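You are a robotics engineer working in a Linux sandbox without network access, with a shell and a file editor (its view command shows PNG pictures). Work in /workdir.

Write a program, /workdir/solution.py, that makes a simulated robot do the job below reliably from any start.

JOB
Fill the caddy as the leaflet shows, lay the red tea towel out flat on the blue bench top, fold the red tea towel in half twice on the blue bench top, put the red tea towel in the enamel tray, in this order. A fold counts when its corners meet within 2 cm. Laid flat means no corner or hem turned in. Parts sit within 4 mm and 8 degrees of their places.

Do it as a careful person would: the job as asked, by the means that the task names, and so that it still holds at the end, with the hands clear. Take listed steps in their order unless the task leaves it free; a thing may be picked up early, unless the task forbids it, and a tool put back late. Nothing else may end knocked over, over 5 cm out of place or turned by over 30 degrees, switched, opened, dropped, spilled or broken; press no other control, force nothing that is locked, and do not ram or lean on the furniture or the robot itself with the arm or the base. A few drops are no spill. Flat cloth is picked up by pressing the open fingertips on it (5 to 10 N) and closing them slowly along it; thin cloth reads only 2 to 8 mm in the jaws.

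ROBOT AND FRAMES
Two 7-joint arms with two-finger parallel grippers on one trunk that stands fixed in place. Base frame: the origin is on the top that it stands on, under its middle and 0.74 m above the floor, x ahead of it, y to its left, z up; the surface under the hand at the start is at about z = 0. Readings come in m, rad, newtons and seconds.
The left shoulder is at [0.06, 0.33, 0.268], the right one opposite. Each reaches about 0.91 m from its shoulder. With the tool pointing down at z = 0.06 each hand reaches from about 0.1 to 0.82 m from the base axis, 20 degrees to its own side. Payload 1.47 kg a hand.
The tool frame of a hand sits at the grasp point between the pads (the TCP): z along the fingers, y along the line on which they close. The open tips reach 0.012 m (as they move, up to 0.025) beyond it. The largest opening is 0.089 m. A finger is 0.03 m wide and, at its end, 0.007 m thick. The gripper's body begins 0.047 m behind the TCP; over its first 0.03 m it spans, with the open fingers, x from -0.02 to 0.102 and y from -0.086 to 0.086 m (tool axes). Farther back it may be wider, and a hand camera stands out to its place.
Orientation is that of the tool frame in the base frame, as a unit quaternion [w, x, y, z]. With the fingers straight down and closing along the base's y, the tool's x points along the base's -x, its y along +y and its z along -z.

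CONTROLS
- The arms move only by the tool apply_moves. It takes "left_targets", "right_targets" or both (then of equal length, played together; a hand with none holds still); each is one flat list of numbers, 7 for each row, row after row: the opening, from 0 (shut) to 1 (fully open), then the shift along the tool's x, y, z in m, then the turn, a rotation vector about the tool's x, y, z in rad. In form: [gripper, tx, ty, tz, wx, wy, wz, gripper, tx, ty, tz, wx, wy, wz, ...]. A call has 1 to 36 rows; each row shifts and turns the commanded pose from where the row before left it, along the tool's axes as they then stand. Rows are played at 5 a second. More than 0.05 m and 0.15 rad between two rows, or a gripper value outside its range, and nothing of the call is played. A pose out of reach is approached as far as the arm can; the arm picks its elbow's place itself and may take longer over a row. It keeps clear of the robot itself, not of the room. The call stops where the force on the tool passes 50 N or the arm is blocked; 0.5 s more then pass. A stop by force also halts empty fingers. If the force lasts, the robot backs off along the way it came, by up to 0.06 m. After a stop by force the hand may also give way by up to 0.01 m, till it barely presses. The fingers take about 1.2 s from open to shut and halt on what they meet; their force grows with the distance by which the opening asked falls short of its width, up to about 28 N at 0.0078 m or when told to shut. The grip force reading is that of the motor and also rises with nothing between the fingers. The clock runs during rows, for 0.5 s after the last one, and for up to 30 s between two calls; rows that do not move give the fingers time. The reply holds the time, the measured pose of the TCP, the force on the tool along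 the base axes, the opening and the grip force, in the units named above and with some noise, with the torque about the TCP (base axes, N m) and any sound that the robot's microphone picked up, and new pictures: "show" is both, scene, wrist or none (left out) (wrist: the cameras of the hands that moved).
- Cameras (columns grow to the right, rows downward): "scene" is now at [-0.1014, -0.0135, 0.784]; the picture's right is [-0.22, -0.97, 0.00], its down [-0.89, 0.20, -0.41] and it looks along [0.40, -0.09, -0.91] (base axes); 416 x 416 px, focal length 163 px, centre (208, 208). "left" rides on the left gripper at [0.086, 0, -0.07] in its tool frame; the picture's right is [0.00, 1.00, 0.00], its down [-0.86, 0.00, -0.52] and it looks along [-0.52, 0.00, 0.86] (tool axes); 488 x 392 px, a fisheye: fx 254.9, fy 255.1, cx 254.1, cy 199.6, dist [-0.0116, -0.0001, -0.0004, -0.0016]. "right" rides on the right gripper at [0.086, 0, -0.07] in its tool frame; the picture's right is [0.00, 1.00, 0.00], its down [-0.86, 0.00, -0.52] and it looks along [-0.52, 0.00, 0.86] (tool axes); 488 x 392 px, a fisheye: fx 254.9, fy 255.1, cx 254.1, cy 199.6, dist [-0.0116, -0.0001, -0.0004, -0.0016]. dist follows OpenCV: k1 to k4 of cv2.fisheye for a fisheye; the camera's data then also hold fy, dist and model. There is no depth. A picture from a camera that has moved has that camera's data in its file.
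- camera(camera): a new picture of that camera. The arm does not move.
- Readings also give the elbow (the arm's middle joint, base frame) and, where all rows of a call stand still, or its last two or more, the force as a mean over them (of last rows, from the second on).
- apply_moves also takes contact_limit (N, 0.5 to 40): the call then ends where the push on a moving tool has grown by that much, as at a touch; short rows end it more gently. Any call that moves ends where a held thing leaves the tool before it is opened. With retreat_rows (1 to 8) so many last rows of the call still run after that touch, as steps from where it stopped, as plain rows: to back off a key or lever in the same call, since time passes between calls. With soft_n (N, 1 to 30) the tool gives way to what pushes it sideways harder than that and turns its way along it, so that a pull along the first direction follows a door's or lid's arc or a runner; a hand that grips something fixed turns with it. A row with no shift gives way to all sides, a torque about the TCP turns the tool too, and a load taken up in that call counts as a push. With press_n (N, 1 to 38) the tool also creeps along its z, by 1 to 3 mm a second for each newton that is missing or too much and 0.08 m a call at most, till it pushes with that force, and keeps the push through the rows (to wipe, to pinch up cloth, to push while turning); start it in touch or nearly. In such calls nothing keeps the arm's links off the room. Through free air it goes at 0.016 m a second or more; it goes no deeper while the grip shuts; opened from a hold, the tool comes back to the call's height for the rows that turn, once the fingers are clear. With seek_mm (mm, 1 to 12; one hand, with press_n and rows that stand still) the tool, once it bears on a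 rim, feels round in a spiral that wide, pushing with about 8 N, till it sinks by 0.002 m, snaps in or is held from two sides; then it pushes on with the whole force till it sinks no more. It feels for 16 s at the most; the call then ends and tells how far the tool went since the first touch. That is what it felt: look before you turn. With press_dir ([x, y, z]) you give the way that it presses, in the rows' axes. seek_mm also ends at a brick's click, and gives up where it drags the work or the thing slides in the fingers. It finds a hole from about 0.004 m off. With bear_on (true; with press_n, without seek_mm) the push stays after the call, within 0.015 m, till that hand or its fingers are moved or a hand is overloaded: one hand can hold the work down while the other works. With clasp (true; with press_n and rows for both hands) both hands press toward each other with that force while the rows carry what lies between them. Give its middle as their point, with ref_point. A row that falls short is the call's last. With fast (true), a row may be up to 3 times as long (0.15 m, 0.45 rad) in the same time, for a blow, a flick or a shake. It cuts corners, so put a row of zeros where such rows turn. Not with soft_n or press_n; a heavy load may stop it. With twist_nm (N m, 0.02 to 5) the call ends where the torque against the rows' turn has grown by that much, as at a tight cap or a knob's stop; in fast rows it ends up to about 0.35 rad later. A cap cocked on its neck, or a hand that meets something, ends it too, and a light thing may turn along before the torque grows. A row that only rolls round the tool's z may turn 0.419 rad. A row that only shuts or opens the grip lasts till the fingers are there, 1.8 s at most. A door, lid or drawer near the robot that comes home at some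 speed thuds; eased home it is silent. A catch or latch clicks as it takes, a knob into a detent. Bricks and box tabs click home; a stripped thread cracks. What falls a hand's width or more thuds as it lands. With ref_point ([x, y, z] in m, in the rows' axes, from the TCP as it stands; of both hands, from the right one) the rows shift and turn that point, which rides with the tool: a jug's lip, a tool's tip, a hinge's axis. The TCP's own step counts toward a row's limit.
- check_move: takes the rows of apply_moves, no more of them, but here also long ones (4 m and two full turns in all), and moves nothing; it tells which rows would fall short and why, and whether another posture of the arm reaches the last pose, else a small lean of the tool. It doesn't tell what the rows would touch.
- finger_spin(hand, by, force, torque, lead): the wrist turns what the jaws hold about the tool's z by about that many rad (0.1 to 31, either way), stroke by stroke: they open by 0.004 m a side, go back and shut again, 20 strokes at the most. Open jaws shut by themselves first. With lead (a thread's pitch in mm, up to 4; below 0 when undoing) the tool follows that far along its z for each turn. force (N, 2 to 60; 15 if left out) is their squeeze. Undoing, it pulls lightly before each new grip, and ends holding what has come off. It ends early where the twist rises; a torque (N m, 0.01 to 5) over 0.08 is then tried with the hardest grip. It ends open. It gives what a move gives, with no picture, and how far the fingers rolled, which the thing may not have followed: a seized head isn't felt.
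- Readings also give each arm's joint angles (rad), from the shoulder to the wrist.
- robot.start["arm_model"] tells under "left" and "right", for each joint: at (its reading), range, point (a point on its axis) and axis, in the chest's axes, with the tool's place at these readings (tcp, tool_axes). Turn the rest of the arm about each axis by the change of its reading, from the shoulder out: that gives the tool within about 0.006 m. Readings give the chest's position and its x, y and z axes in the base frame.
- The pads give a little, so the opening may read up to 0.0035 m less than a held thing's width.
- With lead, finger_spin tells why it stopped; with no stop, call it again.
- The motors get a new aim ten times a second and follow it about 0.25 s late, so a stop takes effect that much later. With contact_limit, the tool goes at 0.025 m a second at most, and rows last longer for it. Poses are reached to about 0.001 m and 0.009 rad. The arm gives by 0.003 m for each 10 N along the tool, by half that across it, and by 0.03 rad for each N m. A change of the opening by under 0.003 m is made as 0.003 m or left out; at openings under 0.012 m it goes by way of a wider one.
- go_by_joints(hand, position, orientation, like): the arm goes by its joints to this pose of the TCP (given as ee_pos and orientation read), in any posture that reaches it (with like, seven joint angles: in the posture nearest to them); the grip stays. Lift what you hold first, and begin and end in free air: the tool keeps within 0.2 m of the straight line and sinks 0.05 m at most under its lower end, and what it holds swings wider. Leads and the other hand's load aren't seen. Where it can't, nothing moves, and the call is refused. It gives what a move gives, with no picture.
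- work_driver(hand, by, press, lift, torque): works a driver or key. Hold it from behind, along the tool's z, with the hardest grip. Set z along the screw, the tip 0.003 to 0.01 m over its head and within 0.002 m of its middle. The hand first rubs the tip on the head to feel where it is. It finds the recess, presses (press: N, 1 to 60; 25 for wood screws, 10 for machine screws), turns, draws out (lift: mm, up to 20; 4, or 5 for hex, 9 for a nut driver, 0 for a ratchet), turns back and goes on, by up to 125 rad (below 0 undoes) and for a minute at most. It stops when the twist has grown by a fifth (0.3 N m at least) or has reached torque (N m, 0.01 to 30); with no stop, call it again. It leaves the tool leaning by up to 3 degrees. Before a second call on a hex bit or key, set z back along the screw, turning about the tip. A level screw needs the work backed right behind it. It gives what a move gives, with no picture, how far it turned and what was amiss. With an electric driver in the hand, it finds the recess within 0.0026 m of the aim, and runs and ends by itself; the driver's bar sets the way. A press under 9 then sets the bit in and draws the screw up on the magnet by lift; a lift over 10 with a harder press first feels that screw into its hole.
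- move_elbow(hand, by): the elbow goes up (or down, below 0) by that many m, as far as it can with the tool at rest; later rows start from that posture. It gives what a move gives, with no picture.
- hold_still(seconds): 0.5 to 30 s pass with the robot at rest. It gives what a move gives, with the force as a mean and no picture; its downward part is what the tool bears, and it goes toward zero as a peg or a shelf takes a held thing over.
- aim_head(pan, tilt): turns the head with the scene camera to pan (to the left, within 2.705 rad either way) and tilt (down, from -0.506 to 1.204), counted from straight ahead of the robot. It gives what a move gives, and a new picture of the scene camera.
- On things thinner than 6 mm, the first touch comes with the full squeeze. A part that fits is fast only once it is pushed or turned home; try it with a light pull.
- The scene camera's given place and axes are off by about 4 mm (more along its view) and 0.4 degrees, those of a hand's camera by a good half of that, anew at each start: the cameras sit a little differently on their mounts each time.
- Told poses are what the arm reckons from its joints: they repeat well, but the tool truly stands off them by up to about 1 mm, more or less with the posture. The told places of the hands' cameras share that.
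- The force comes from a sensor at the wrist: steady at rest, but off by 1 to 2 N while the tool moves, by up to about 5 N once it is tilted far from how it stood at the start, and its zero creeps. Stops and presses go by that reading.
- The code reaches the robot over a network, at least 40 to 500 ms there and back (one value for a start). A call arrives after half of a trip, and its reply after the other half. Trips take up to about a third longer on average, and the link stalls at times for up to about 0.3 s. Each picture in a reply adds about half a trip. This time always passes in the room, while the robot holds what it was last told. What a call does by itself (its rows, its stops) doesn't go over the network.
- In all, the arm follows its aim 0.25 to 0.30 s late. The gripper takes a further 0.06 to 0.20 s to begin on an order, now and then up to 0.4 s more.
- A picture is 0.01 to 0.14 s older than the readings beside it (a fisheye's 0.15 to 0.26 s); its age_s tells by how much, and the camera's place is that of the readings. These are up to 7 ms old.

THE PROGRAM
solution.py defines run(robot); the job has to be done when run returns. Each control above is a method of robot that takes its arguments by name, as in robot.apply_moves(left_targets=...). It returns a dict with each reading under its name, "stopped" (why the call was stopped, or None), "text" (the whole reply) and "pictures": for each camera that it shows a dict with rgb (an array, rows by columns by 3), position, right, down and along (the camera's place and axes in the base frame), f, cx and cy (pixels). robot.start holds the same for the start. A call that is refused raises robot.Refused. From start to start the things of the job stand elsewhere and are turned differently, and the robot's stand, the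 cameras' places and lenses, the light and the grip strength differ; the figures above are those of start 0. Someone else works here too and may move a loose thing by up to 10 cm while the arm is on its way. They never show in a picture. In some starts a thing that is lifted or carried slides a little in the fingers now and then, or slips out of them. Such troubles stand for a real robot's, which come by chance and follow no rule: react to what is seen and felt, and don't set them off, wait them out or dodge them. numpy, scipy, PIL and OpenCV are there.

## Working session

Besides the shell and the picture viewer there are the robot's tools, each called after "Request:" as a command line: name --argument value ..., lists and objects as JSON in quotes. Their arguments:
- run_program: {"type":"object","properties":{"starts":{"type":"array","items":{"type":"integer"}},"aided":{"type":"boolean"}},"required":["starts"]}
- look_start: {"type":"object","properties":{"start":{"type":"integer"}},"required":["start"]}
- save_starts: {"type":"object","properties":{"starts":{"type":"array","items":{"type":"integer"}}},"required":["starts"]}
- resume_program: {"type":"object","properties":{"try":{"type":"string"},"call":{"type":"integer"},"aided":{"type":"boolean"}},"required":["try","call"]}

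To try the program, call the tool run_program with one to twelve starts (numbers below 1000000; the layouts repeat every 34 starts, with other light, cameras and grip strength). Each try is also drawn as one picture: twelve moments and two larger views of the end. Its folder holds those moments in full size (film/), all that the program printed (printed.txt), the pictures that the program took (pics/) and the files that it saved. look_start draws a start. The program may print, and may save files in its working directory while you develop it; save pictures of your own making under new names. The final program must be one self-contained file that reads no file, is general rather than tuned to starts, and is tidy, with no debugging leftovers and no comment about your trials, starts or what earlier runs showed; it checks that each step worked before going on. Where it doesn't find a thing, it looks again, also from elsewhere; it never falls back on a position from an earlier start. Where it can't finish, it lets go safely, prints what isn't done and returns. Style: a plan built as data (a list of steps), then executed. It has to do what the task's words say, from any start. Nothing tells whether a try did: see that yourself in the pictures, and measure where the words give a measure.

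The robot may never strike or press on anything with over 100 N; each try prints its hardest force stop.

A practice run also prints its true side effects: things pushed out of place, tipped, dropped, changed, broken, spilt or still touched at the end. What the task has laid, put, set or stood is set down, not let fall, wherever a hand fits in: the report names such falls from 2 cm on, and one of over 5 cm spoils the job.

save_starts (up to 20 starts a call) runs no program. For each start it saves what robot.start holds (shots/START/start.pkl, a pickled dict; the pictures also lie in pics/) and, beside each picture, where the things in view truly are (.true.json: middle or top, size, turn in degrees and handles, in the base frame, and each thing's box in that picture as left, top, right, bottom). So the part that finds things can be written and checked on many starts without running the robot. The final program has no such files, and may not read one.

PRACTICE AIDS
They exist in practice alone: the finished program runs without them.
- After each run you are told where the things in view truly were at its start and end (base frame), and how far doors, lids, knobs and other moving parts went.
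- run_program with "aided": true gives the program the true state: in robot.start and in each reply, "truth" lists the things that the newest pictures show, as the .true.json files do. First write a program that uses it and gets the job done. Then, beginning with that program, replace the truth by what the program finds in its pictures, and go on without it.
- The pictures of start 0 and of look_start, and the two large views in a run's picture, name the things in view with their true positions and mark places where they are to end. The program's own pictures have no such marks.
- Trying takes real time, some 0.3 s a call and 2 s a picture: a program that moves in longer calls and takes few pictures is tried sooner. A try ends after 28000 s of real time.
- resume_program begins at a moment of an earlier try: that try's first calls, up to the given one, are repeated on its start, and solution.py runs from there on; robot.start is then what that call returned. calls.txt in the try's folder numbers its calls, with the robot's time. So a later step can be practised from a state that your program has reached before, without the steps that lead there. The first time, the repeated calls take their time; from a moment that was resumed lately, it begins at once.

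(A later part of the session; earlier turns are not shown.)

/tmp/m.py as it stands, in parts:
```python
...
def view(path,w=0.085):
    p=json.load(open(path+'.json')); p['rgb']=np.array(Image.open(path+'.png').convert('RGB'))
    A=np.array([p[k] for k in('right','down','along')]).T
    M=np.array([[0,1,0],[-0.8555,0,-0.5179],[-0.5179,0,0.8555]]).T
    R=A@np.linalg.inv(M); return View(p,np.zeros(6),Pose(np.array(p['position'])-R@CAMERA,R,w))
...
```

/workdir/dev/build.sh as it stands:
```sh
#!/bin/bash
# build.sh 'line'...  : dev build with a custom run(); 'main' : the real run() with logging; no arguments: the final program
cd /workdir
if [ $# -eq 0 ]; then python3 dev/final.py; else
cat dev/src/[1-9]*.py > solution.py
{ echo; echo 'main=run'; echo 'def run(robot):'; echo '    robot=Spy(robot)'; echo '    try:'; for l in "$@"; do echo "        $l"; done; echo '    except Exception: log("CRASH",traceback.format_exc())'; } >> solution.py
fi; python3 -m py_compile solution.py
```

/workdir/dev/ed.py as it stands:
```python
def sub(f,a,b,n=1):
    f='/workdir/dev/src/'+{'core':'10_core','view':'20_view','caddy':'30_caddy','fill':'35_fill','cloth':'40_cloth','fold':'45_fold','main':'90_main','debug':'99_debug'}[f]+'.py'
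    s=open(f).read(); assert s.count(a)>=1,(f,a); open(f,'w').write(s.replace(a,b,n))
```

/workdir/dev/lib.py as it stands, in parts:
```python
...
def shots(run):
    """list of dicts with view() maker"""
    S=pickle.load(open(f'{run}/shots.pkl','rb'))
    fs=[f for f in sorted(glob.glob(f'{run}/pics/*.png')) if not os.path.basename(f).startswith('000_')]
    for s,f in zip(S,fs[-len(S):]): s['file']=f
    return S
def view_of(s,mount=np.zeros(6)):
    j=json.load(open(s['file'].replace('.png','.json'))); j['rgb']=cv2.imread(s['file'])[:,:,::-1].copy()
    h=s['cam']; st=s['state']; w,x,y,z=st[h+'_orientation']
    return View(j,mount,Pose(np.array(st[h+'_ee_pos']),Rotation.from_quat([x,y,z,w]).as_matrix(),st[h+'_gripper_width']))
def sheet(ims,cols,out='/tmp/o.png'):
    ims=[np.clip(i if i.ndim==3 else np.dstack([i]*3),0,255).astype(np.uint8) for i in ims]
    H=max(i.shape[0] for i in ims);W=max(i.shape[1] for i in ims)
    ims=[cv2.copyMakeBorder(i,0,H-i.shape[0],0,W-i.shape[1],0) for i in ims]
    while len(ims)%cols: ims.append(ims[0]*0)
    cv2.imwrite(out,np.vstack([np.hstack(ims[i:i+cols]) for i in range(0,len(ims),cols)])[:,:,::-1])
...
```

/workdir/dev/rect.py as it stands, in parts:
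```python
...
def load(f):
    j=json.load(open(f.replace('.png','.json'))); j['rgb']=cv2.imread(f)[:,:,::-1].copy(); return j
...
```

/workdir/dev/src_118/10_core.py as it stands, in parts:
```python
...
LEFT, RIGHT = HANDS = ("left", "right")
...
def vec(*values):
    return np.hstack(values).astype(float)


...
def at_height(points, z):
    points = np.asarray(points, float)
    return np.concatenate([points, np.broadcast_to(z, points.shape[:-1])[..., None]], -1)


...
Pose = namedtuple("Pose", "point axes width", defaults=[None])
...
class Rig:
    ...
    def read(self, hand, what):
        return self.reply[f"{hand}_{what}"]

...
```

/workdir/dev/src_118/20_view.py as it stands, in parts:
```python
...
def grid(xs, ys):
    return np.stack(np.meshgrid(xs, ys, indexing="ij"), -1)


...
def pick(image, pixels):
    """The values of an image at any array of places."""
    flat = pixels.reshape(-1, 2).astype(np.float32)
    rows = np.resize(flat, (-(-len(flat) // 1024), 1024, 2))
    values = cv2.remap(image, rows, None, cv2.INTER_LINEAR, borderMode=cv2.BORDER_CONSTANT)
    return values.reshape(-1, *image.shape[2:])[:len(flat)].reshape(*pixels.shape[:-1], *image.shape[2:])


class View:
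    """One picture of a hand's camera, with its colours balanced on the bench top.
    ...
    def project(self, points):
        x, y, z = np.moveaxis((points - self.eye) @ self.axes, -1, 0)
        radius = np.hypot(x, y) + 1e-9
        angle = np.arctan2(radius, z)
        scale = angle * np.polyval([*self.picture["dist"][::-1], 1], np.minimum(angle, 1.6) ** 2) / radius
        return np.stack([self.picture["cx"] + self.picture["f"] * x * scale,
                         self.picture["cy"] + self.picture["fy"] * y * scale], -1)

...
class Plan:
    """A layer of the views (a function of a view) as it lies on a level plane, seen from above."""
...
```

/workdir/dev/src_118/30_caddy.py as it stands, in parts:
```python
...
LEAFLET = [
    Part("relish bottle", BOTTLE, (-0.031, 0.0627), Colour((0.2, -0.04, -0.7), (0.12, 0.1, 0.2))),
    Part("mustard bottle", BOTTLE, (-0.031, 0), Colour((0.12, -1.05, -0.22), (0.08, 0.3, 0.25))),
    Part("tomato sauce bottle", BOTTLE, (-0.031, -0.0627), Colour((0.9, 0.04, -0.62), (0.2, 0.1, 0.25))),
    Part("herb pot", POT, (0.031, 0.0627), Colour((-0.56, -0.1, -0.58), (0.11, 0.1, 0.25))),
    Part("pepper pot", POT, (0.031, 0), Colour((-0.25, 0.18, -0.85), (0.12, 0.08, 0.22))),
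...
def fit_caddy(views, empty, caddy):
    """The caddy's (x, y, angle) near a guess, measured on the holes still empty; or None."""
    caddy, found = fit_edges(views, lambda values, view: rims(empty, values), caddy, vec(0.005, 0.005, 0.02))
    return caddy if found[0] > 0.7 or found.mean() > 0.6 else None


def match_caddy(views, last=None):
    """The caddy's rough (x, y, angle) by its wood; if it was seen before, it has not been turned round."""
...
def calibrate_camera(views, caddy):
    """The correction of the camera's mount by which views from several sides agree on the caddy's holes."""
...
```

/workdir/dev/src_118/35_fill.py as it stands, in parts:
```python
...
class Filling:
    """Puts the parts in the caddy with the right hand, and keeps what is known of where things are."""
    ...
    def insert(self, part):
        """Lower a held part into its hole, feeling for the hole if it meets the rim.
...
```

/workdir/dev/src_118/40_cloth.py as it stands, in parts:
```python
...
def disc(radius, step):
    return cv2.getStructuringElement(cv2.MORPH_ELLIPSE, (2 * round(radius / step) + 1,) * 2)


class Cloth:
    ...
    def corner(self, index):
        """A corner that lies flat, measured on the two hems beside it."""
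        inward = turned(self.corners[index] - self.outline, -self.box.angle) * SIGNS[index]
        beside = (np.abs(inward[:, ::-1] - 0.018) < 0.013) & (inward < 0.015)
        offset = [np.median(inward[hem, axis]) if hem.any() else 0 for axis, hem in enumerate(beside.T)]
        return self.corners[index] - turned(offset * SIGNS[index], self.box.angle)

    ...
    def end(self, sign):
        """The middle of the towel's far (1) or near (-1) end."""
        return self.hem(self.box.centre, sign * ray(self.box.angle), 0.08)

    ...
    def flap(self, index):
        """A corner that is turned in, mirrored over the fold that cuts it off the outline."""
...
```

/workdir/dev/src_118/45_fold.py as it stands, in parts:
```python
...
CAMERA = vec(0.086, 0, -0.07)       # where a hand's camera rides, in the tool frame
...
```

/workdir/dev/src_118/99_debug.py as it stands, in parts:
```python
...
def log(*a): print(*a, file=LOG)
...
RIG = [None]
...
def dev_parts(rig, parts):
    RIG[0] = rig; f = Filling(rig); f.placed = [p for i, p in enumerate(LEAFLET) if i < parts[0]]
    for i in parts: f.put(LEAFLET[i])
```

```bash
cd /workdir; cut -c1-220 runs/119_start1060/log.txt | grep -v "pic " | head -90
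```

```text
  #1 apply r [0.3551, -0.7227, 0.2998] F [-0.2, 0.5, -0.1] w 0.0201 0.2 t 140.6 elb [ 0.1  -0.38  0.56]
  #2 go_by r [0.3303, -0.7202, 0.33] F [0.0, 0.3, -0.2] w 0.0201 0.1 t 143.4 elb [ 0.09 -0.37  0.56]
  #4 go_by r [0.4201, -0.63, 0.27] F [0.0, 0.1, 0.1] w 0.0201 0.1 t 146.5 elb [ 0.09 -0.36  0.56]
  #6 go_by r [0.3302, -0.5599, 0.3302] F [0.1, 0.1, -0.3] w 0.0201 0.0 t 149.7 elb [ 0.   -0.29  0.56]
  #8 apply r [0.3299, -0.5603, 0.2996] F [-0.1, 0.4, 0.1] w 0.0201 0.1 t 152.4 elb [ 0.   -0.29  0.56]
  #9 go_by r [0.36, -0.5, 0.3002] F [0.2, 0.1, 0.1] w 0.0201 0.1 t 154.8 elb [-0.01 -0.29  0.55]
  #11 go_by r [0.4402, -0.7394, 0.2999] F [-0.1, 0.1, 0.2] w 0.0201 0.0 t 158.1 elb [ 0.15 -0.43  0.54]
  #13 go_by r [0.3199, -0.7996, 0.3004] F [0.1, 0.4, -0.1] w 0.0201 0.1 t 161.1 elb [ 0.12 -0.42  0.55]
TROUBLE the pepper pot is not in sight
  #15 apply r [0.3203, -0.7995, 0.3004] F [0.3, 0.5, 0.0] w 0.0401 0.0 t 165.6 elb [ 0.12 -0.42  0.55]
  #16 apply r [0.3203, -0.7995, 0.3004] F [0.2, 0.4, 0.0] w 0.0401 0.1 t 166.8 elb [ 0.12 -0.42  0.55]
  #17 apply r [0.3202, -0.8006, 0.2993] F [0.2, 0.4, 0.1] w 0.0401 0.1 t 167.8 elb [ 0.12 -0.42  0.54]
  #18 go_by r [0.3302, -0.7195, 0.33] F [-0.2, 0.1, -0.2] w 0.0401 0.1 t 169.4 elb [ 0.09 -0.37  0.56]
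  #20 go_by r [0.4205, -0.6298, 0.2698] F [0.1, 0.4, -0.1] w 0.0401 0.0 t 172.3 elb [ 0.1  -0.36  0.56]
  #22 go_by r [0.3298, -0.5597, 0.33] F [0.3, 0.0, -0.2] w 0.0401 0.2 t 175.7 elb [ 0.   -0.29  0.56]
  #24 apply r [0.3302, -0.5596, 0.2995] F [0.1, 0.4, -0.2] w 0.0401 0.1 t 178.5 elb [ 0.   -0.29  0.56]
  #25 go_by r [0.3597, -0.4996, 0.3001] F [0.1, -0.1, 0.0] w 0.0401 0.0 t 180.9 elb [-0.01 -0.29  0.55]
  #27 go_by r [0.4404, -0.7395, 0.3001] F [0.0, 0.4, -0.1] w 0.0401 0.0 t 184.3 elb [ 0.15 -0.43  0.53]
  #29 go_by r [0.3204, -0.8002, 0.3002] F [0.0, 0.3, -0.1] w 0.0401 0.1 t 187.9 elb [ 0.12 -0.42  0.55]
TROUBLE the pepper pot is not in sight
  #31 apply r [0.3206, -0.8001, 0.3002] F [0.1, 0.1, -0.1] w 0.0598 0.1 t 191.2 elb [ 0.12 -0.42  0.55]
  #32 apply r [0.3206, -0.8001, 0.3002] F [0.0, 0.2, 0.1] w 0.0598 0.0 t 192.4 elb [ 0.12 -0.42  0.55]
  #33 apply r [0.3204, -0.7998, 0.2993] F [-0.1, 0.2, 0.4] w 0.0598 0.1 t 193.5 elb [ 0.12 -0.42  0.55]
  #34 go_by r [0.3296, -0.7197, 0.3297] F [0.1, 0.0, -0.2] w 0.0598 0.1 t 194.9 elb [ 0.09 -0.37  0.56]
  #36 go_by r [0.4201, -0.63, 0.2699] F [-0.1, 0.3, 0.0] w 0.0598 0.1 t 197.9 elb [ 0.09 -0.36  0.56]
  #38 go_by r [0.3302, -0.5598, 0.33] F [0.2, 0.0, 0.1] w 0.0598 0.2 t 201.2 elb [ 0.   -0.29  0.56]
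  #40 apply r [0.3295, -0.5597, 0.3002] F [0.2, 0.3, 0.4] w 0.0598 0.1 t 203.6 elb [ 0.   -0.29  0.56]
  #41 go_by r [0.36, -0.4995, 0.2999] F [0.1, 0.1, -0.1] w 0.0598 0.1 t 206.0 elb [-0.01 -0.29  0.55]
  #43 go_by r [0.4395, -0.7403, 0.2999] F [0.0, 0.5, 0.0] w 0.0598 0.1 t 208.6 elb [ 0.15 -0.43  0.54]
  #45 go_by r [0.32, -0.8003, 0.3004] F [0.5, 0.5, 0.5] w 0.0598 0.1 t 211.4 elb [ 0.12 -0.42  0.54]
TROUBLE the pepper pot is not in sight
  #47 apply r [0.3198, -0.8002, 0.3002] F [0.5, 0.3, 0.2] w 0.0799 0.0 t 214.8 elb [ 0.12 -0.42  0.54]
  #48 apply r [0.3198, -0.8002, 0.3002] F [0.2, 0.4, 0.2] w 0.0799 0.1 t 216.0 elb [ 0.12 -0.42  0.54]
  #49 apply r [0.3198, -0.8002, 0.3002] F [0.2, 0.3, 0.2] w 0.0799 0.1 t 217.0 elb [ 0.12 -0.42  0.54]
  #50 go_by r [0.3297, -0.7189, 0.3296] F [0.1, -0.2, 0.1] w 0.0799 0.1 t 218.5 elb [ 0.09 -0.37  0.56]
  #52 go_by r [0.4199, -0.6295, 0.27] F [0.4, -0.1, -0.1] w 0.0799 0.1 t 221.6 elb [ 0.09 -0.36  0.56]
  #54 go_by r [0.3299, -0.5595, 0.3297] F [0.3, 0.3, -0.1] w 0.0799 0.2 t 224.8 elb [ 0.   -0.29  0.56]
  #56 apply r [0.3301, -0.56, 0.3006] F [0.1, 0.3, 0.3] w 0.0799 0.0 t 227.2 elb [ 0.   -0.29  0.56]
  #57 go_by r [0.3599, -0.5004, 0.2999] F [0.1, 0.1, 0.1] w 0.0799 0.0 t 229.7 elb [-0.01 -0.29  0.55]
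  #59 go_by r [0.4398, -0.7396, 0.3001] F [0.1, 0.1, 0.2] w 0.0799 0.0 t 233.0 elb [ 0.15 -0.42  0.54]
  #61 go_by r [0.3195, -0.7991, 0.2997] F [0.3, 0.3, -0.1] w 0.0799 0.0 t 235.8 elb [ 0.12 -0.42  0.55]
TROUBLE the pepper pot is not in sight
  #63 apply r [0.3197, -0.7998, 0.2997] F [0.2, 0.2, 0.1] w 0.0887 0.1 t 240.3 elb [ 0.12 -0.42  0.55]
  #64 apply r [0.3198, -0.7998, 0.2997] F [0.3, 0.3, 0.1] w 0.0887 0.1 t 241.6 elb [ 0.12 -0.42  0.55]
  #65 apply r [0.3197, -0.8001, 0.3008] F [0.2, 0.1, 0.0] w 0.0887 0.1 t 242.6 elb [ 0.12 -0.42  0.55]
  #66 go_by r [0.3299, -0.7196, 0.3307] F [0.2, 0.3, 0.3] w 0.0887 0.1 t 244.1 elb [ 0.09 -0.37  0.56]
  #68 go_by r [0.4205, -0.6297, 0.27] F [0.0, 0.2, 0.1] w 0.0887 0.0 t 247.0 elb [ 0.1  -0.36  0.56]
  #70 go_by r [0.3302, -0.5604, 0.3296] F [0.0, 0.2, 0.0] w 0.0887 0.1 t 250.2 elb [ 0.   -0.29  0.56]
  #72 apply r [0.33, -0.5596, 0.3011] F [0.0, 0.3, 0.3] w 0.0887 0.0 t 252.7 elb [ 0.   -0.29  0.56]
  #73 go_by r [0.3602, -0.5003, 0.3004] F [0.0, -0.1, 0.1] w 0.0887 0.1 t 255.2 elb [-0.01 -0.29  0.55]
  #75 go_by r [0.4399, -0.7393, 0.2998] F [0.3, 0.2, 0.2] w 0.0887 0.1 t 258.4 elb [ 0.15 -0.42  0.53]
  #77 go_by r [0.3204, -0.7997, 0.2999] F [0.3, 0.4, 0.3] w 0.0887 0.0 t 262.1 elb [ 0.12 -0.42  0.54]
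TROUBLE the pepper pot is not in sight
  #79 apply r [0.3205, -0.7997, 0.2998] F [0.2, 0.4, 0.4] w 0.0887 0.0 t 264.8 elb [ 0.12 -0.42  0.54]
  #80 apply r [0.3205, -0.7997, 0.2999] F [0.5, 0.5, 0.3] w 0.0887 0.1 t 266.0 elb [ 0.12 -0.42  0.54]
  #81 apply r [0.3205, -0.7997, 0.2998] F [0.5, 0.4, 0.4] w 0.0887 0.1 t 267.1 elb [ 0.12 -0.42  0.54]
  #82 go_by r [0.3306, -0.7196, 0.33] F [0.0, 0.3, 0.1] w 0.0887 0.1 t 268.8 elb [ 0.09 -0.37  0.56]
  #84 go_by r [0.4202, -0.6299, 0.27] F [0.0, 0.4, 0.1] w 0.0887 0.0 t 271.7 elb [ 0.09 -0.36  0.56]
  #86 go_by r [0.3298, -0.5594, 0.3296] F [0.4, 0.2, 0.0] w 0.0887 0.0 t 274.9 elb [ 0.   -0.28  0.56]
  #88 apply r [0.3301, -0.5598, 0.3004] F [0.0, 0.1, -0.1] w 0.0887 0.0 t 277.5 elb [ 0.   -0.29  0.56]
  #89 go_by r [0.3596, -0.5002, 0.2996] F [0.2, 0.0, -0.1] w 0.0887 0.1 t 279.9 elb [-0.01 -0.29  0.55]
  #91 go_by r [0.4397, -0.741, 0.3] F [-0.2, 0.1, 0.1] w 0.0887 0.1 t 282.5 elb [ 0.15 -0.43  0.53]
  #93 go_by r [0.3196, -0.8006, 0.2999] F [0.4, 0.2, 0.1] w 0.0887 0.1 t 285.2 elb [ 0.12 -0.42  0.54]
TROUBLE the pepper pot is not in sight
  #95 apply r [0.32, -0.8005, 0.2997] F [0.4, 0.2, -0.1] w 0.0887 0.0 t 288.3 elb [ 0.12 -0.43  0.54]
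  #96 apply r [0.32, -0.8005, 0.2997] F [0.4, 0.1, 0.1] w 0.0887 0.1 t 289.5 elb [ 0.12 -0.43  0.54]
  #97 apply r [0.32, -0.8005, 0.2997] F [0.4, 0.2, 0.0] w 0.0887 0.0 t 290.6 elb [ 0.12 -0.43  0.54]
  #98 go_by r [0.3305, -0.7198, 0.3302] F [0.2, 0.2, -0.2] w 0.0887 0.0 t 292.1 elb [ 0.09 -0.37  0.56]
  #100 go_by r [0.4206, -0.6299, 0.2697] F [0.1, 0.1, 0.1] w 0.0887 0.0 t 295.0 elb [ 0.1  -0.36  0.56]
  #102 go_by r [0.3298, -0.5603, 0.3292] F [0.4, 0.3, -0.3] w 0.0887 0.1 t 298.3 elb [ 0.   -0.29  0.56]
  #104 apply r [0.3304, -0.5595, 0.3006] F [0.3, 0.3, -0.1] w 0.0887 0.1 t 300.9 elb [ 0.   -0.29  0.56]
  #105 go_by r [0.3605, -0.4999, 0.2999] F [0.2, 0.3, 0.1] w 0.0887 0.0 t 303.4 elb [-0.01 -0.29  0.55]
  #107 go_by r [0.44, -0.7411, 0.2999] F [0.3, -0.4, 0.2] w 0.0887 0.1 t 305.8 elb [ 0.15 -0.43  0.53]
  #109 go_by r [0.3199, -0.8004, 0.3002] F [0.2, 0.4, 0.1] w 0.0887 0.0 t 308.6 elb [ 0.11 -0.43  0.55]
TROUBLE the pepper pot is not in sight
  #111 apply r [0.3203, -0.8003, 0.2999] F [0.4, 0.5, 0.0] w 0.0887 0.0 t 311.2 elb [ 0.11 -0.43  0.54]
  #112 apply r [0.3203, -0.8003, 0.2999] F [0.4, 0.3, 0.0] w 0.0887 0.0 t 312.5 elb [ 0.11 -0.43  0.54]
  #113 apply r [0.3203, -0.8003, 0.2999] F [0.3, 0.4, 0.0] w 0.0887 0.0 t 313.5 elb [ 0.11 -0.43  0.54]
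  #114 go_by r [0.3299, -0.7194, 0.3295] F [-0.1, 0.5, 0.0] w 0.0887 0.1 t 315.2 elb [ 0.09 -0.37  0.56]
  #116 go_by r [0.4201, -0.6305, 0.2703] F [0.3, 0.3, 0.3] w 0.0887 0.0 t 318.1 elb [ 0.1  -0.36  0.56]
  #118 go_by r [0.3302, -0.5598, 0.3301] F [0.2, 0.4, 0.1] w 0.0887 0.1 t 321.3 elb [ 0.   -0.29  0.56]
  #120 apply r [0.3298, -0.5605, 0.3] F [0.0, 0.4, 0.3] w 0.0887 0.1 t 323.7 elb [ 0.   -0.29  0.56]
  #121 go_by r [0.3604, -0.4997, 0.3002] F [0.3, 0.6, 0.1] w 0.0887 0.2 t 326.2 elb [-0.01 -0.29  0.55]
  #123 go_by r [0.4404, -0.7393, 0.2998] F [0.0, 0.3, 0.1] w 0.0887 0.0 t 329.6 elb [ 0.15 -0.43  0.54]
  #125 go_by r [0.3195, -0.7999, 0.3003] F [0.0, 0.4, 0.2] w 0.0887 0.0 t 333.1 elb [ 0.11 -0.43  0.54]
TROUBLE the pepper pot is not in sight
  #127 apply r [0.3197, -0.7998, 0.3002] F [0.1, 0.3, 0.1] w 0.0887 0.1 t 336.2 elb [ 0.11 -0.43  0.54]
  #128 apply r [0.3196, -0.7998, 0.3002] F [0.1, 0.2, 0.2] w 0.0887 0.0 t 337.4 elb [ 0.11 -0.43  0.54]
  #129 apply r [0.3196, -0.7998, 0.3002] F [0.1, 0.4, 0.1] w 0.0887 0.1 t 338.5 elb [ 0.11 -0.43  0.54]
  #130 go_by r [0.3302, -0.7194, 0.3304] F [0.4, 0.2, 0.4] w 0.0887 0.2 t 340.1 elb [ 0.09 -0.37  0.56]
```

```bash
cd /workdir; cat > dev/vw.py <<'E'
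from PIL import Image
def pview(path,w=0.085,mount=np.zeros(6)):
    path=path.replace('.png',''); p=json.load(open(path+'.json')); p['rgb']=np.array(Image.open(path+'.png').convert('RGB'))
    A=np.array([p[k] for k in('right','down','along')]).T
    M=np.array([[0,1,0],[-0.8555,0,-0.5179],[-0.5179,0,0.8555]]).T
    R=A@np.linalg.inv(M); return View(p,mount,Pose(np.array(p['position'])-R@CAMERA,R,w))
E
cat > /tmp/m2.py <<'E'
exec(open('/workdir/dev/lib.py').read()); exec(open('/workdir/dev/vw.py').read())
fs=sorted(glob.glob('/workdir/runs/118_start1060/pics/*_right.png'))
V=[pview(f,0.089) for f in fs[1:4]]; c=match_caddy(V,None); m=calibrate_camera(V,c); print(list(m.round(5)), fit_caddy(V,LEAFLET,c))
sheet([cv2.imread(f)[:,:,::-1] for f in fs[-8:]],4)
E
python /tmp/m2.py
```

```text
[np.float64(-0.00142), np.float64(0.00033), np.float64(0.00128), np.float64(-0.00394), np.float64(0.00259), np.float64(0.00328)] [ 0.49   -0.5644  0.0451]
```

View /tmp/o.png

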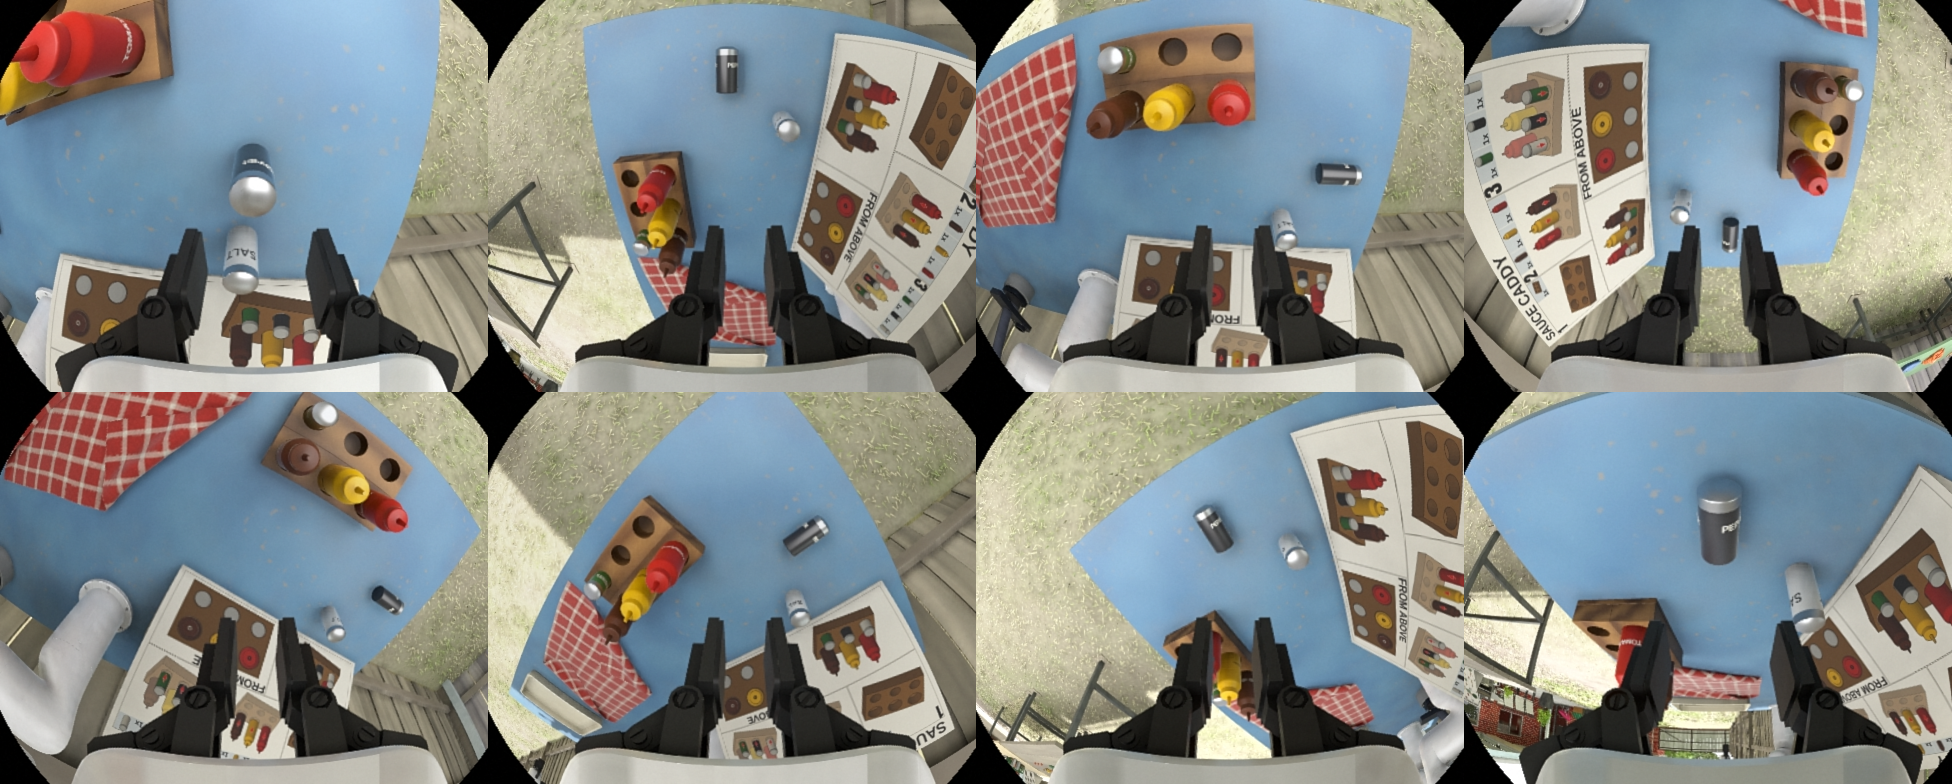

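```bash
cd /workdir; python - <<'E'
import sys; sys.path.insert(0,'dev')
import os; os.chdir('dev')
from ed import sub
sub('debug','''def dev_parts(rig, parts):
    RIG[0] = rig; f = Filling(rig); f.placed = [p for i, p in enumerate(LEAFLET) if i < parts[0]]
''','''def dev_parts(rig, parts, caddy=None, mount=None):
    RIG[0] = rig; f = Filling(rig); f.placed = [p for i, p in enumerate(LEAFLET) if i < parts[0]]
    if caddy is not None: f.caddy = vec(caddy); rig.mount[RIGHT] = vec(mount)
''')
sub('fill','''                log("TROUBLE", failure)''','''                log("TROUBLE", failure, ">".join(x.name for x in traceback.extract_tb(failure.__traceback__)))''')
E
dev/build.sh 'log(robot.start["text"]); dev_parts(Rig(robot),[4],[0.49,-0.5644,0.0451],[-0.00142,0.00033,0.00128,-0.00394,0.00259,0.00328])'
```

```text
(no output)
```

Request:
resume_program --try "118_start1060" --call 99 --aided true

```text
start 1060: the program ran to its end; ended at 213 s after 21 calls; force stops 0; side effects: none; picture: runs/120_start1060/film.png
truly, at the start (base frame, m): sauce caddy middle [0.489, -0.563, 0.017], turned 93.0 degrees; tomato sauce bottle middle [0.322, -0.533, 0.065], turned 14.0 degrees; mustard bottle middle [0.385, -0.569, 0.065], turned 88.0 degrees; relish bottle middle [0.344, -0.417, 0.065], turned -19.0 degrees; salt pot middle [0.267, -0.712, 0.035], turned -92.0 degrees; pepper pot middle [0.355, -0.724, 0.035], turned 61.0 degrees; herb pot middle [0.385, -0.648, 0.035], turned 36.0 degrees; red tea towel middle [0.398, -0.201, 0.003], its own corners [[0.471, -0.161, 0.002], [0.216, 0.004, 0.004], [0.387, -0.227, 0.002], [0.575, -0.407, 0.003]], 72% lying open; blue bench top top [0.24, -0.2, 0.0], turned 90.0 degrees; towel tray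 top [0.395, 0.145, 0.004], turned 90.0 degrees; leaflet middle [0.113, -0.644, 0.133], turned 85.0 degrees; enamel tray middle [0.395, 0.145, 0.015], turned 90.0 degrees
truly, at the end (base frame, m): sauce caddy middle [0.489, -0.563, 0.017], turned 93.0 degrees; tomato sauce bottle middle [0.463, -0.627, 0.073], turned 16.0 degrees; mustard bottle middle [0.46, -0.564, 0.073], turned 76.0 degrees; relish bottle middle [0.455, -0.5, 0.073], turned -31.0 degrees; salt pot middle [0.267, -0.712, 0.035], turned -92.0 degrees; pepper pot middle [0.355, -0.794, 0.016], turned -1.0 degrees; herb pot middle [0.518, -0.5, 0.043], turned 173.0 degrees; red tea towel middle [0.398, -0.201, 0.003], its own corners [[0.471, -0.161, 0.002], [0.216, 0.004, 0.004], [0.387, -0.227, 0.002], [0.575, -0.407, 0.003]], 72% lying open; blue bench top top [0.24, -0.2, 0.0], turned 90.0 degrees; towel tray top [0.395, 0.145, 0.004], turned 90.0 degrees; leaflet middle [0.113, -0.644, 0.133], turned 85.0 degrees; enamel tray middle [0.395, 0.145, 0.015], turned 90.0 degrees
```

```bash
cd /workdir; cut -c1-260 runs/120_start1060/log.txt | grep -v "pic " | head -36
```

```text
clock: 177.1
left_ee_pos: [0.3304, 0.5001, 0.2001]
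left_orientation: [-0.001, 1.0, -0.002, 0.001]
left_ft_force: [0.1, -0.3, 0.0]
left_torque: [0.05, 0.02, -0.01]
left_gripper_width: 0.0887
left_finger_force: 0.2
left_joint angles: [-0.531, -0.494, -0.028, 2.588, -0.016, 1.045, -0.552]
left_elbow: [-0.021, 0.2839, 0.5511]
right_ee_pos: [0.3546, -0.8153, 0.2079]
right_orientation: [0.153, -0.685, 0.697, 0.15]
right_ft_force: [0.2, 0.1, -0.5]
right_torque: [-0.05, 0.03, 0.03]
right_gripper_width: 0.0316
right_finger_force: 27.5
right_joint angles: [-0.967, 0.752, -0.267, 1.018, 0.349, 1.792, 0.394]
right_elbow: [0.183, -0.5331, 0.447]
right joints allow a turn about the tool's z of: [2.793, -3.665]
chest position: [-0.0001, 0.0001, 0.2681]
chest axes: [[1.0, 0.0, 0.0], [0.0, 1.0, 0.0], [0.0, 0.0, 1.0]]
head pan, tilt: [-0.068, 1.173]
TROUBLE a pose is out of the right arm's reach put>try_to_put>survey>look_round>rise>move>play>foresee
  >> stopped in row 18 (right hand): the force on the tool changed by as much as was asked; the commanded pose now lies on the row's line, as far along as the tool got
  #1 apply r [0.3549, -0.8149, 0.029] F [0.1, -0.3, 0.6] w 0.0316 27.4 t 185.4 elb [ 0.2  -0.55  0.41]
  #2 apply r [0.3549, -0.8148, 0.0289] F [0.0, 0.1, 0.3] w 0.0517 0.1 t 186.9 elb [ 0.2  -0.55  0.41]
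  #3 apply r [0.3544, -0.8146, 0.1997] F [-0.1, -0.1, 0.0] w 0.0517 0.0 t 189.5 elb [ 0.18 -0.53  0.45]
TROUBLE a pose is out of the right arm's reach put>try_to_put>survey>look_round>rise>move>play>foresee
  #4 apply r [0.3544, -0.8146, 0.1996] F [0.0, 0.0, -0.1] w 0.0717 0.0 t 191.8 elb [ 0.18 -0.53  0.45]
  #5 apply r [0.3543, -0.8144, 0.2006] F [0.0, -0.1, -0.1] w 0.0717 0.1 t 193.2 elb [ 0.18 -0.53  0.45]
TROUBLE a pose is out of the right arm's reach put>try_to_put>survey>look_round>rise>move>play>foresee
  #6 apply r [0.3543, -0.8144, 0.2006] F [0.0, -0.1, 0.0] w 0.0887 0.0 t 194.7 elb [ 0.18 -0.53  0.45]
  #7 apply r [0.3544, -0.8144, 0.2005] F [0.1, 0.1, 0.0] w 0.0887 0.0 t 196.0 elb [ 0.18 -0.53  0.45]
TROUBLE a pose is out of the right arm's reach put>try_to_put>survey>look_round>rise>move>play>foresee
  #8 apply r [0.3544, -0.8144, 0.2005] F [0.0, 0.1, -0.1] w 0.0887 0.0 t 197.0 elb [ 0.18 -0.53  0.45]
  #9 apply r [0.3543, -0.8144, 0.2006] F [0.0, 0.0, 0.1] w 0.0887 0.1 t 198.3 elb [ 0.18 -0.53  0.45]
TROUBLE a pose is out of the right arm's reach put>try_to_put>survey>look_round>rise>move>play>foresee
```

```bash
cd /workdir; grep -n "Cramped" dev/src/*.py; cat > /tmp/cmp.py <<'E'
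exec(open('/workdir/dev/lib.py').read()); exec(open('/workdir/dev/vw.py').read())
from scipy.ndimage import binary_fill_holes
from multiprocessing import Pool
cv2.setNumThreads(1)
def outline(v,mode):
    layer=(lambda view: view.tone[...,0]*np.float32(1+0.8*(view.picture['rgb'][...,0]>245))) if mode==2 else (lambda view: view.tone[...,0].copy())
    plan = Plan([v], layer, ((0.05, 0.68), (-0.75, 0.32)), 0.003, step=0.001)
    d=disc(0.009,plan.step); red=cv2.dilate(np.uint8(plan.value > 0.45),d)
    if mode: red=np.uint8(binary_fill_holes(red))
    red=cv2.erode(red,d)
    _, labels, sizes, _ = cv2.connectedComponentsWithStats(red)
    red = np.uint8(labels == 1 + sizes[1:, 4].argmax())
    mask = red | cv2.dilate(red, np.ones((17, 17))) & (plan.value > 0.02) & (plan.seen > 0.5)
    c=max(cv2.findContours(mask, cv2.RETR_EXTERNAL, cv2.CHAIN_APPROX_NONE)[0], key=len)
    return cv2.fillPoly(0*mask,[c],1),len(c)
def job(f):
    try:
        v=pview(f,0.0 if 0 else 0.085); sat=(v.picture['rgb'][...,0]>245)&(v.tone[...,0]>0.4)
        if sat.sum()<300: return None
        (a,la),(b,lb),(c,lc)=(outline(v,m) for m in range(3))
        return f,int(sat.sum()),int((a!=b).sum()),int((b!=c).sum()),la,lb,lc
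    except Exception as e: return None
fs=[]
for r in sorted(glob.glob('/workdir/runs/1[01]?_start*')):
    g=sorted(glob.glob(r+'/pics/*_right.png'))
    if len(g)>36: fs+=g[-14:]
print(len(fs))
with Pool(os.cpu_count()) as p: R=[r for r in p.map(job,fs,8) if r]
pickle.dump(R,open('/tmp/cmp.pkl','wb'))
print(len(R),len({r[0].split('/')[3] for r in R}))
for r in sorted(R,key=lambda r:-r[2])[:8]: print(r)
print()
for r in sorted(R,key=lambda r:-r[3])[:12]: print(r)
E
time python /tmp/cmp.py
```

```text
dev/src/10_core.py:27:class Cramped(Failed):
dev/src/10_core.py:267:            raise Cramped("an elbow has no room for a move")
dev/src/10_core.py:311:            with suppress(Cramped):
1176
22 7
('/workdir/runs/114_start449/pics/261_right.png', 3505, 3479, 8341, 1668, 1549, 1420)
('/workdir/runs/114_start449/pics/239_right.png', 3481, 3108, 8296, 1519, 1508, 1389)
('/workdir/runs/114_start449/pics/233_right.png', 360, 796, 13502, 1300, 1276, 1641)
('/workdir/runs/118_start1065/pics/251_right.png', 5392, 725, 962, 1682, 1535, 1323)
('/workdir/runs/118_start1065/pics/282_right.png', 5172, 601, 289, 1484, 1359, 1287)
('/workdir/runs/118_start1065/pics/200_right.png', 4076, 436, 303, 1859, 1755, 1678)
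('/workdir/runs/118_start1065/pics/154_right.png', 3096, 403, 308, 1564, 1472, 1406)
('/workdir/runs/118_start1065/pics/187_right.png', 3611, 338, 8179, 1793, 1706, 1853)

('/workdir/runs/114_start449/pics/233_right.png', 360, 796, 13502, 1300, 1276, 1641)
('/workdir/runs/114_start449/pics/261_right.png', 3505, 3479, 8341, 1668, 1549, 1420)
('/workdir/runs/118_start1065/pics/202_right.png', 4586, 0, 8338, 1773, 1773, 1920)
('/workdir/runs/114_start449/pics/239_right.png', 3481, 3108, 8296, 1519, 1508, 1389)
('/workdir/runs/118_start1065/pics/187_right.png', 3611, 338, 8179, 1793, 1706, 1853)
('/workdir/runs/118_start1065/pics/218_right.png', 2971, 0, 3884, 1740, 1740, 1895)
('/workdir/runs/118_start1065/pics/251_right.png', 5392, 725, 962, 1682, 1535, 1323)
('/workdir/runs/104_start1026/pics/198_right.png', 1274, 38, 341, 1995, 1958, 1868)
('/workdir/runs/118_start1065/pics/154_right.png', 3096, 403, 308, 1564, 1472, 1406)
('/workdir/runs/118_start1065/pics/200_right.png', 4076, 436, 303, 1859, 1755, 1678)
('/workdir/runs/118_start1065/pics/282_right.png', 5172, 601, 289, 1484, 1359, 1287)
('/workdir/runs/118_start1065/pics/272_right.png', 5184, 249, 285, 1405, 1359, 1294)
real	0m16.619s
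user	0m28.724s
sys	0m2.748s
```

```bash
cd /workdir; sed -i '/^fs=\[\]/,$d' /tmp/cmp.py; cat > /tmp/show.py <<'E'
exec(open('/tmp/cmp.py').read())
ims=[]
for f in ['114_start449/pics/233','114_start449/pics/239','114_start449/pics/261','118_start1065/pics/251','118_start1065/pics/202','118_start1065/pics/200']:
    v=pview('/workdir/runs/'+f+'_right.png'); P=grid(np.arange(0.05,0.68,0.001),np.arange(-0.75,0.32,0.001))
    im=pick(v.picture['rgb'].astype(np.float32),v.project(at_height(P,0.003)))
    for m,col in ((0,(0,0,0)),(1,(0,0,255)),(2,(0,255,0))):
        a,_=outline(v,m); cv2.drawContours(im,cv2.findContours(a,cv2.RETR_EXTERNAL,cv2.CHAIN_APPROX_NONE)[0],-1,col,1)
    ims.append(im[60:,180:800][::-1,::-1])
sheet(ims,3)
E
python /tmp/show.py
```

```text
(no output)
```

View /tmp/o.png

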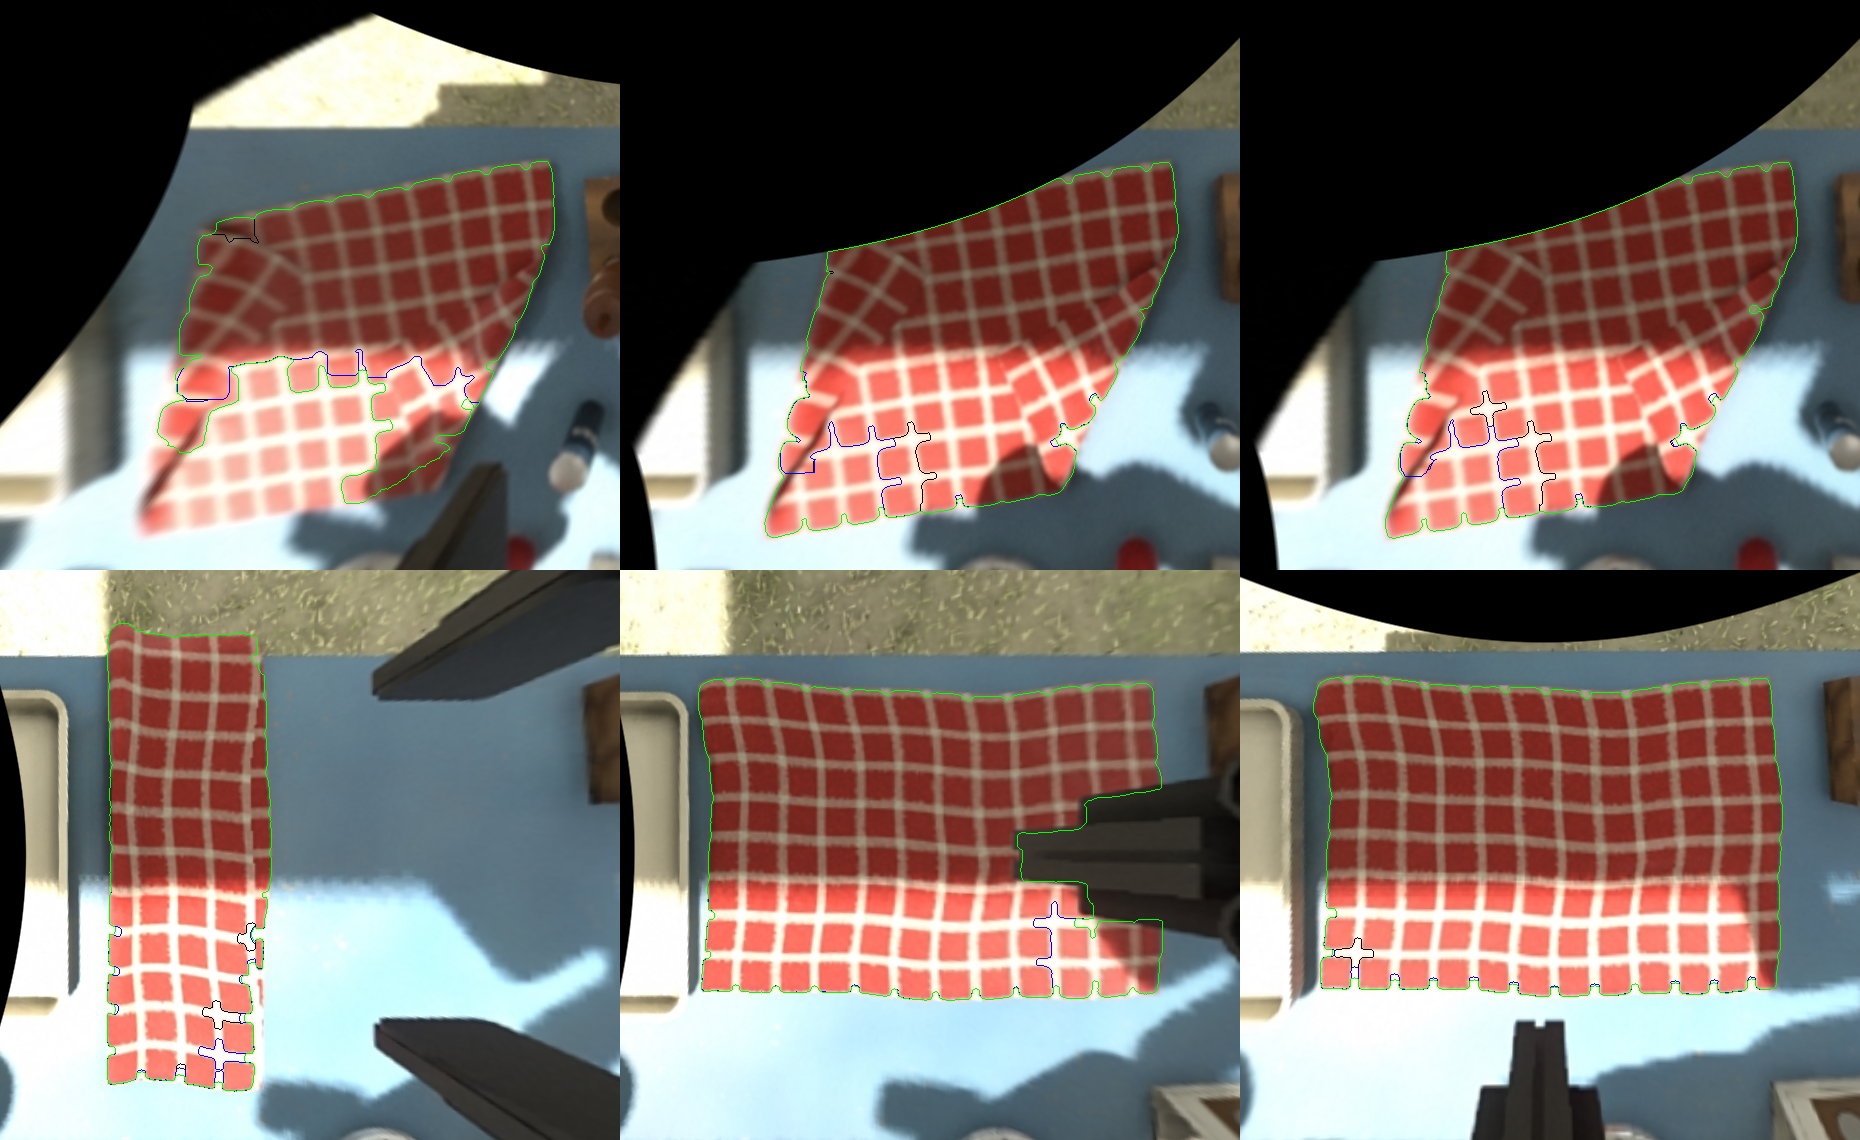

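```bash
cd /workdir; python - <<'E'
import sys,os; sys.path.insert(0,'dev'); os.chdir('dev')
from ed import sub
sub('cloth','''class Cloth:
''','''def redness(view):
    """For each pixel, how red it is; in the sun's glare the towel's red shows as pink."""
    red, green, blue = np.moveaxis(view.picture["rgb"].astype(int), -1, 0)
    return np.where((red > 245) & (green < 220) & (blue > green - 25), np.float32(1), view.tone[..., 0])


class Cloth:
''')
sub('cloth','''        plan = Plan(views, lambda view: view.tone[..., 0].copy(), ((0.05, 0.68), (-0.75, 0.32)), z, step=0.001)
        red = cv2.morphologyEx(np.uint8(plan.value > 0.45), cv2.MORPH_CLOSE, disc(0.009, plan.step))
''','''        plan = Plan(views, redness, ((0.05, 0.68), (-0.75, 0.32)), z, step=0.001)
        stripe = disc(0.012, plan.step)     # bridges the white stripes between the red squares
        red = cv2.erode(np.uint8(binary_fill_holes(cv2.dilate(np.uint8(plan.value > 0.45), stripe))), stripe)
''')
sub('core','from scipy.optimize import','from scipy.ndimage import binary_fill_holes\nfrom scipy.optimize import')
E
cat > /tmp/cmp2.py <<'E'
exec(open('/workdir/dev/lib.py').read()); exec(open('/workdir/dev/vw.py').read())
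from multiprocessing import Pool
cv2.setNumThreads(1)
New=Cloth; exec(open('/workdir/dev/src_118/40_cloth.py').read()); Old=Cloth
def job(s):
    try:
        v=view_of(s,s['mount']); a,b=Old([v]),New([v])
        if not a.whole: return None
        d=lambda x,y:round(1000*float(np.abs(np.array(x)-np.array(y)).max()),1)
        return s['file'][14:],s['tag'][:24],d(a.corners,b.corners),d(a.box.size,b.box.size),d([a.corner(k) for k in range(4)],[b.corner(k) for k in range(4)]),d([a.end(1),a.end(-1)],[b.end(1),b.end(-1)]),d([a.flap(k).depth for k in range(4)],[b.flap(k).depth for k in range(4)]),b.whole
    except Exception as e: return None
if __name__=='__main__':
    S=[]
    for r in sorted(glob.glob('/workdir/runs/11[467]_start*')+glob.glob('/workdir/runs/104_start*')):
        S+=[s for s in shots(r) if 'towel' in s['tag'] and s['cam']=='right']
    print(len(S))
    with Pool(os.cpu_count()) as p: R=[r for r in p.map(job,S,8) if r]
    A=np.array([r[2:7] for r in R]); print(len(R),sum(not r[7] for r in R),np.percentile(A,(50,90,99,100),axis=0))
    for r in sorted(R,key=lambda r:-max(r[2:7]))[:10]: print(r)
    ims=[]
    for f in ['114_start449/pics/233','114_start449/pics/239','118_start1065/pics/251']+[r[0][:-10] for r in sorted(R,key=lambda r:-max(r[2:7]))[:6]]:
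        v=pview('/workdir/runs/'+f+'_right.png'); P=grid(np.arange(0.05,0.68,0.001),np.arange(-0.75,0.32,0.001))
        im=pick(v.picture['rgb'].astype(np.float32),v.project(at_height(P,0.003)))
        for C,col in ((Old,(0,0,255)),(New,(0,255,0))):
            o=((C([v]).outline-(0.05,-0.75))*1000).round().astype(int); im[o[:,0],o[:,1]]=col
        ims.append(im[60:,180:800][::-1,::-1] if o[:,1].mean()<700 else im[60:,450:][::-1,::-1])
    sheet(ims,3)
E
time python /tmp/cmp2.py
```

```text
1086
371 0 [[ 0.    0.    0.    0.    0.  ]
 [ 0.    0.    0.5   0.1   0.  ]
 [ 4.    2.48  2.53  3.43  1.93]
 [ 9.   22.9   9.5  13.5   5.7 ]]
('116_start458/pics/143_right.png', 'lay the towel out flat', 1.0, 22.9, 2.6, 13.5, 0.7, np.True_)
('117_start468/pics/275_right.png', 'turn the folded towel to', 9.0, 2.9, 9.5, 9.0, 1.0, np.True_)
('117_start466/pics/303_right.png', 'put the towel in the tra', 2.0, 5.3, 2.0, 6.9, 5.7, np.True_)
('117_start468/pics/289_right.png', 'fold the towel in half a', 2.0, 0.1, 6.4, 5.6, 0.0, np.True_)
('117_start466/pics/184_right.png', 'lay the towel out flat', 6.0, 1.0, 0.6, 0.5, 2.5, np.True_)
('116_start453/pics/213_right.png', 'fold the towel in half', 5.0, 0.0, 0.0, 0.0, 1.4, np.True_)
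('104_start1041/pics/268_right.png', 'turn the folded towel to', 0.0, 0.1, 4.5, 0.0, 0.0, np.True_)
('104_start314/pics/224_right.png', 'lay the towel out flat', 4.0, 0.0, 1.0, 0.0, 0.0, np.True_)
('116_start453/pics/143_right.png', 'lay the towel out flat', 4.0, 0.5, 1.5, 0.0, 0.0, np.True_)
('117_start464/pics/197_right.png', 'fold the towel in half', 4.0, 0.0, 0.0, 0.0, 2.0, np.True_)
real	2m21.798s
user	4m6.287s
sys	0m29.812s
```

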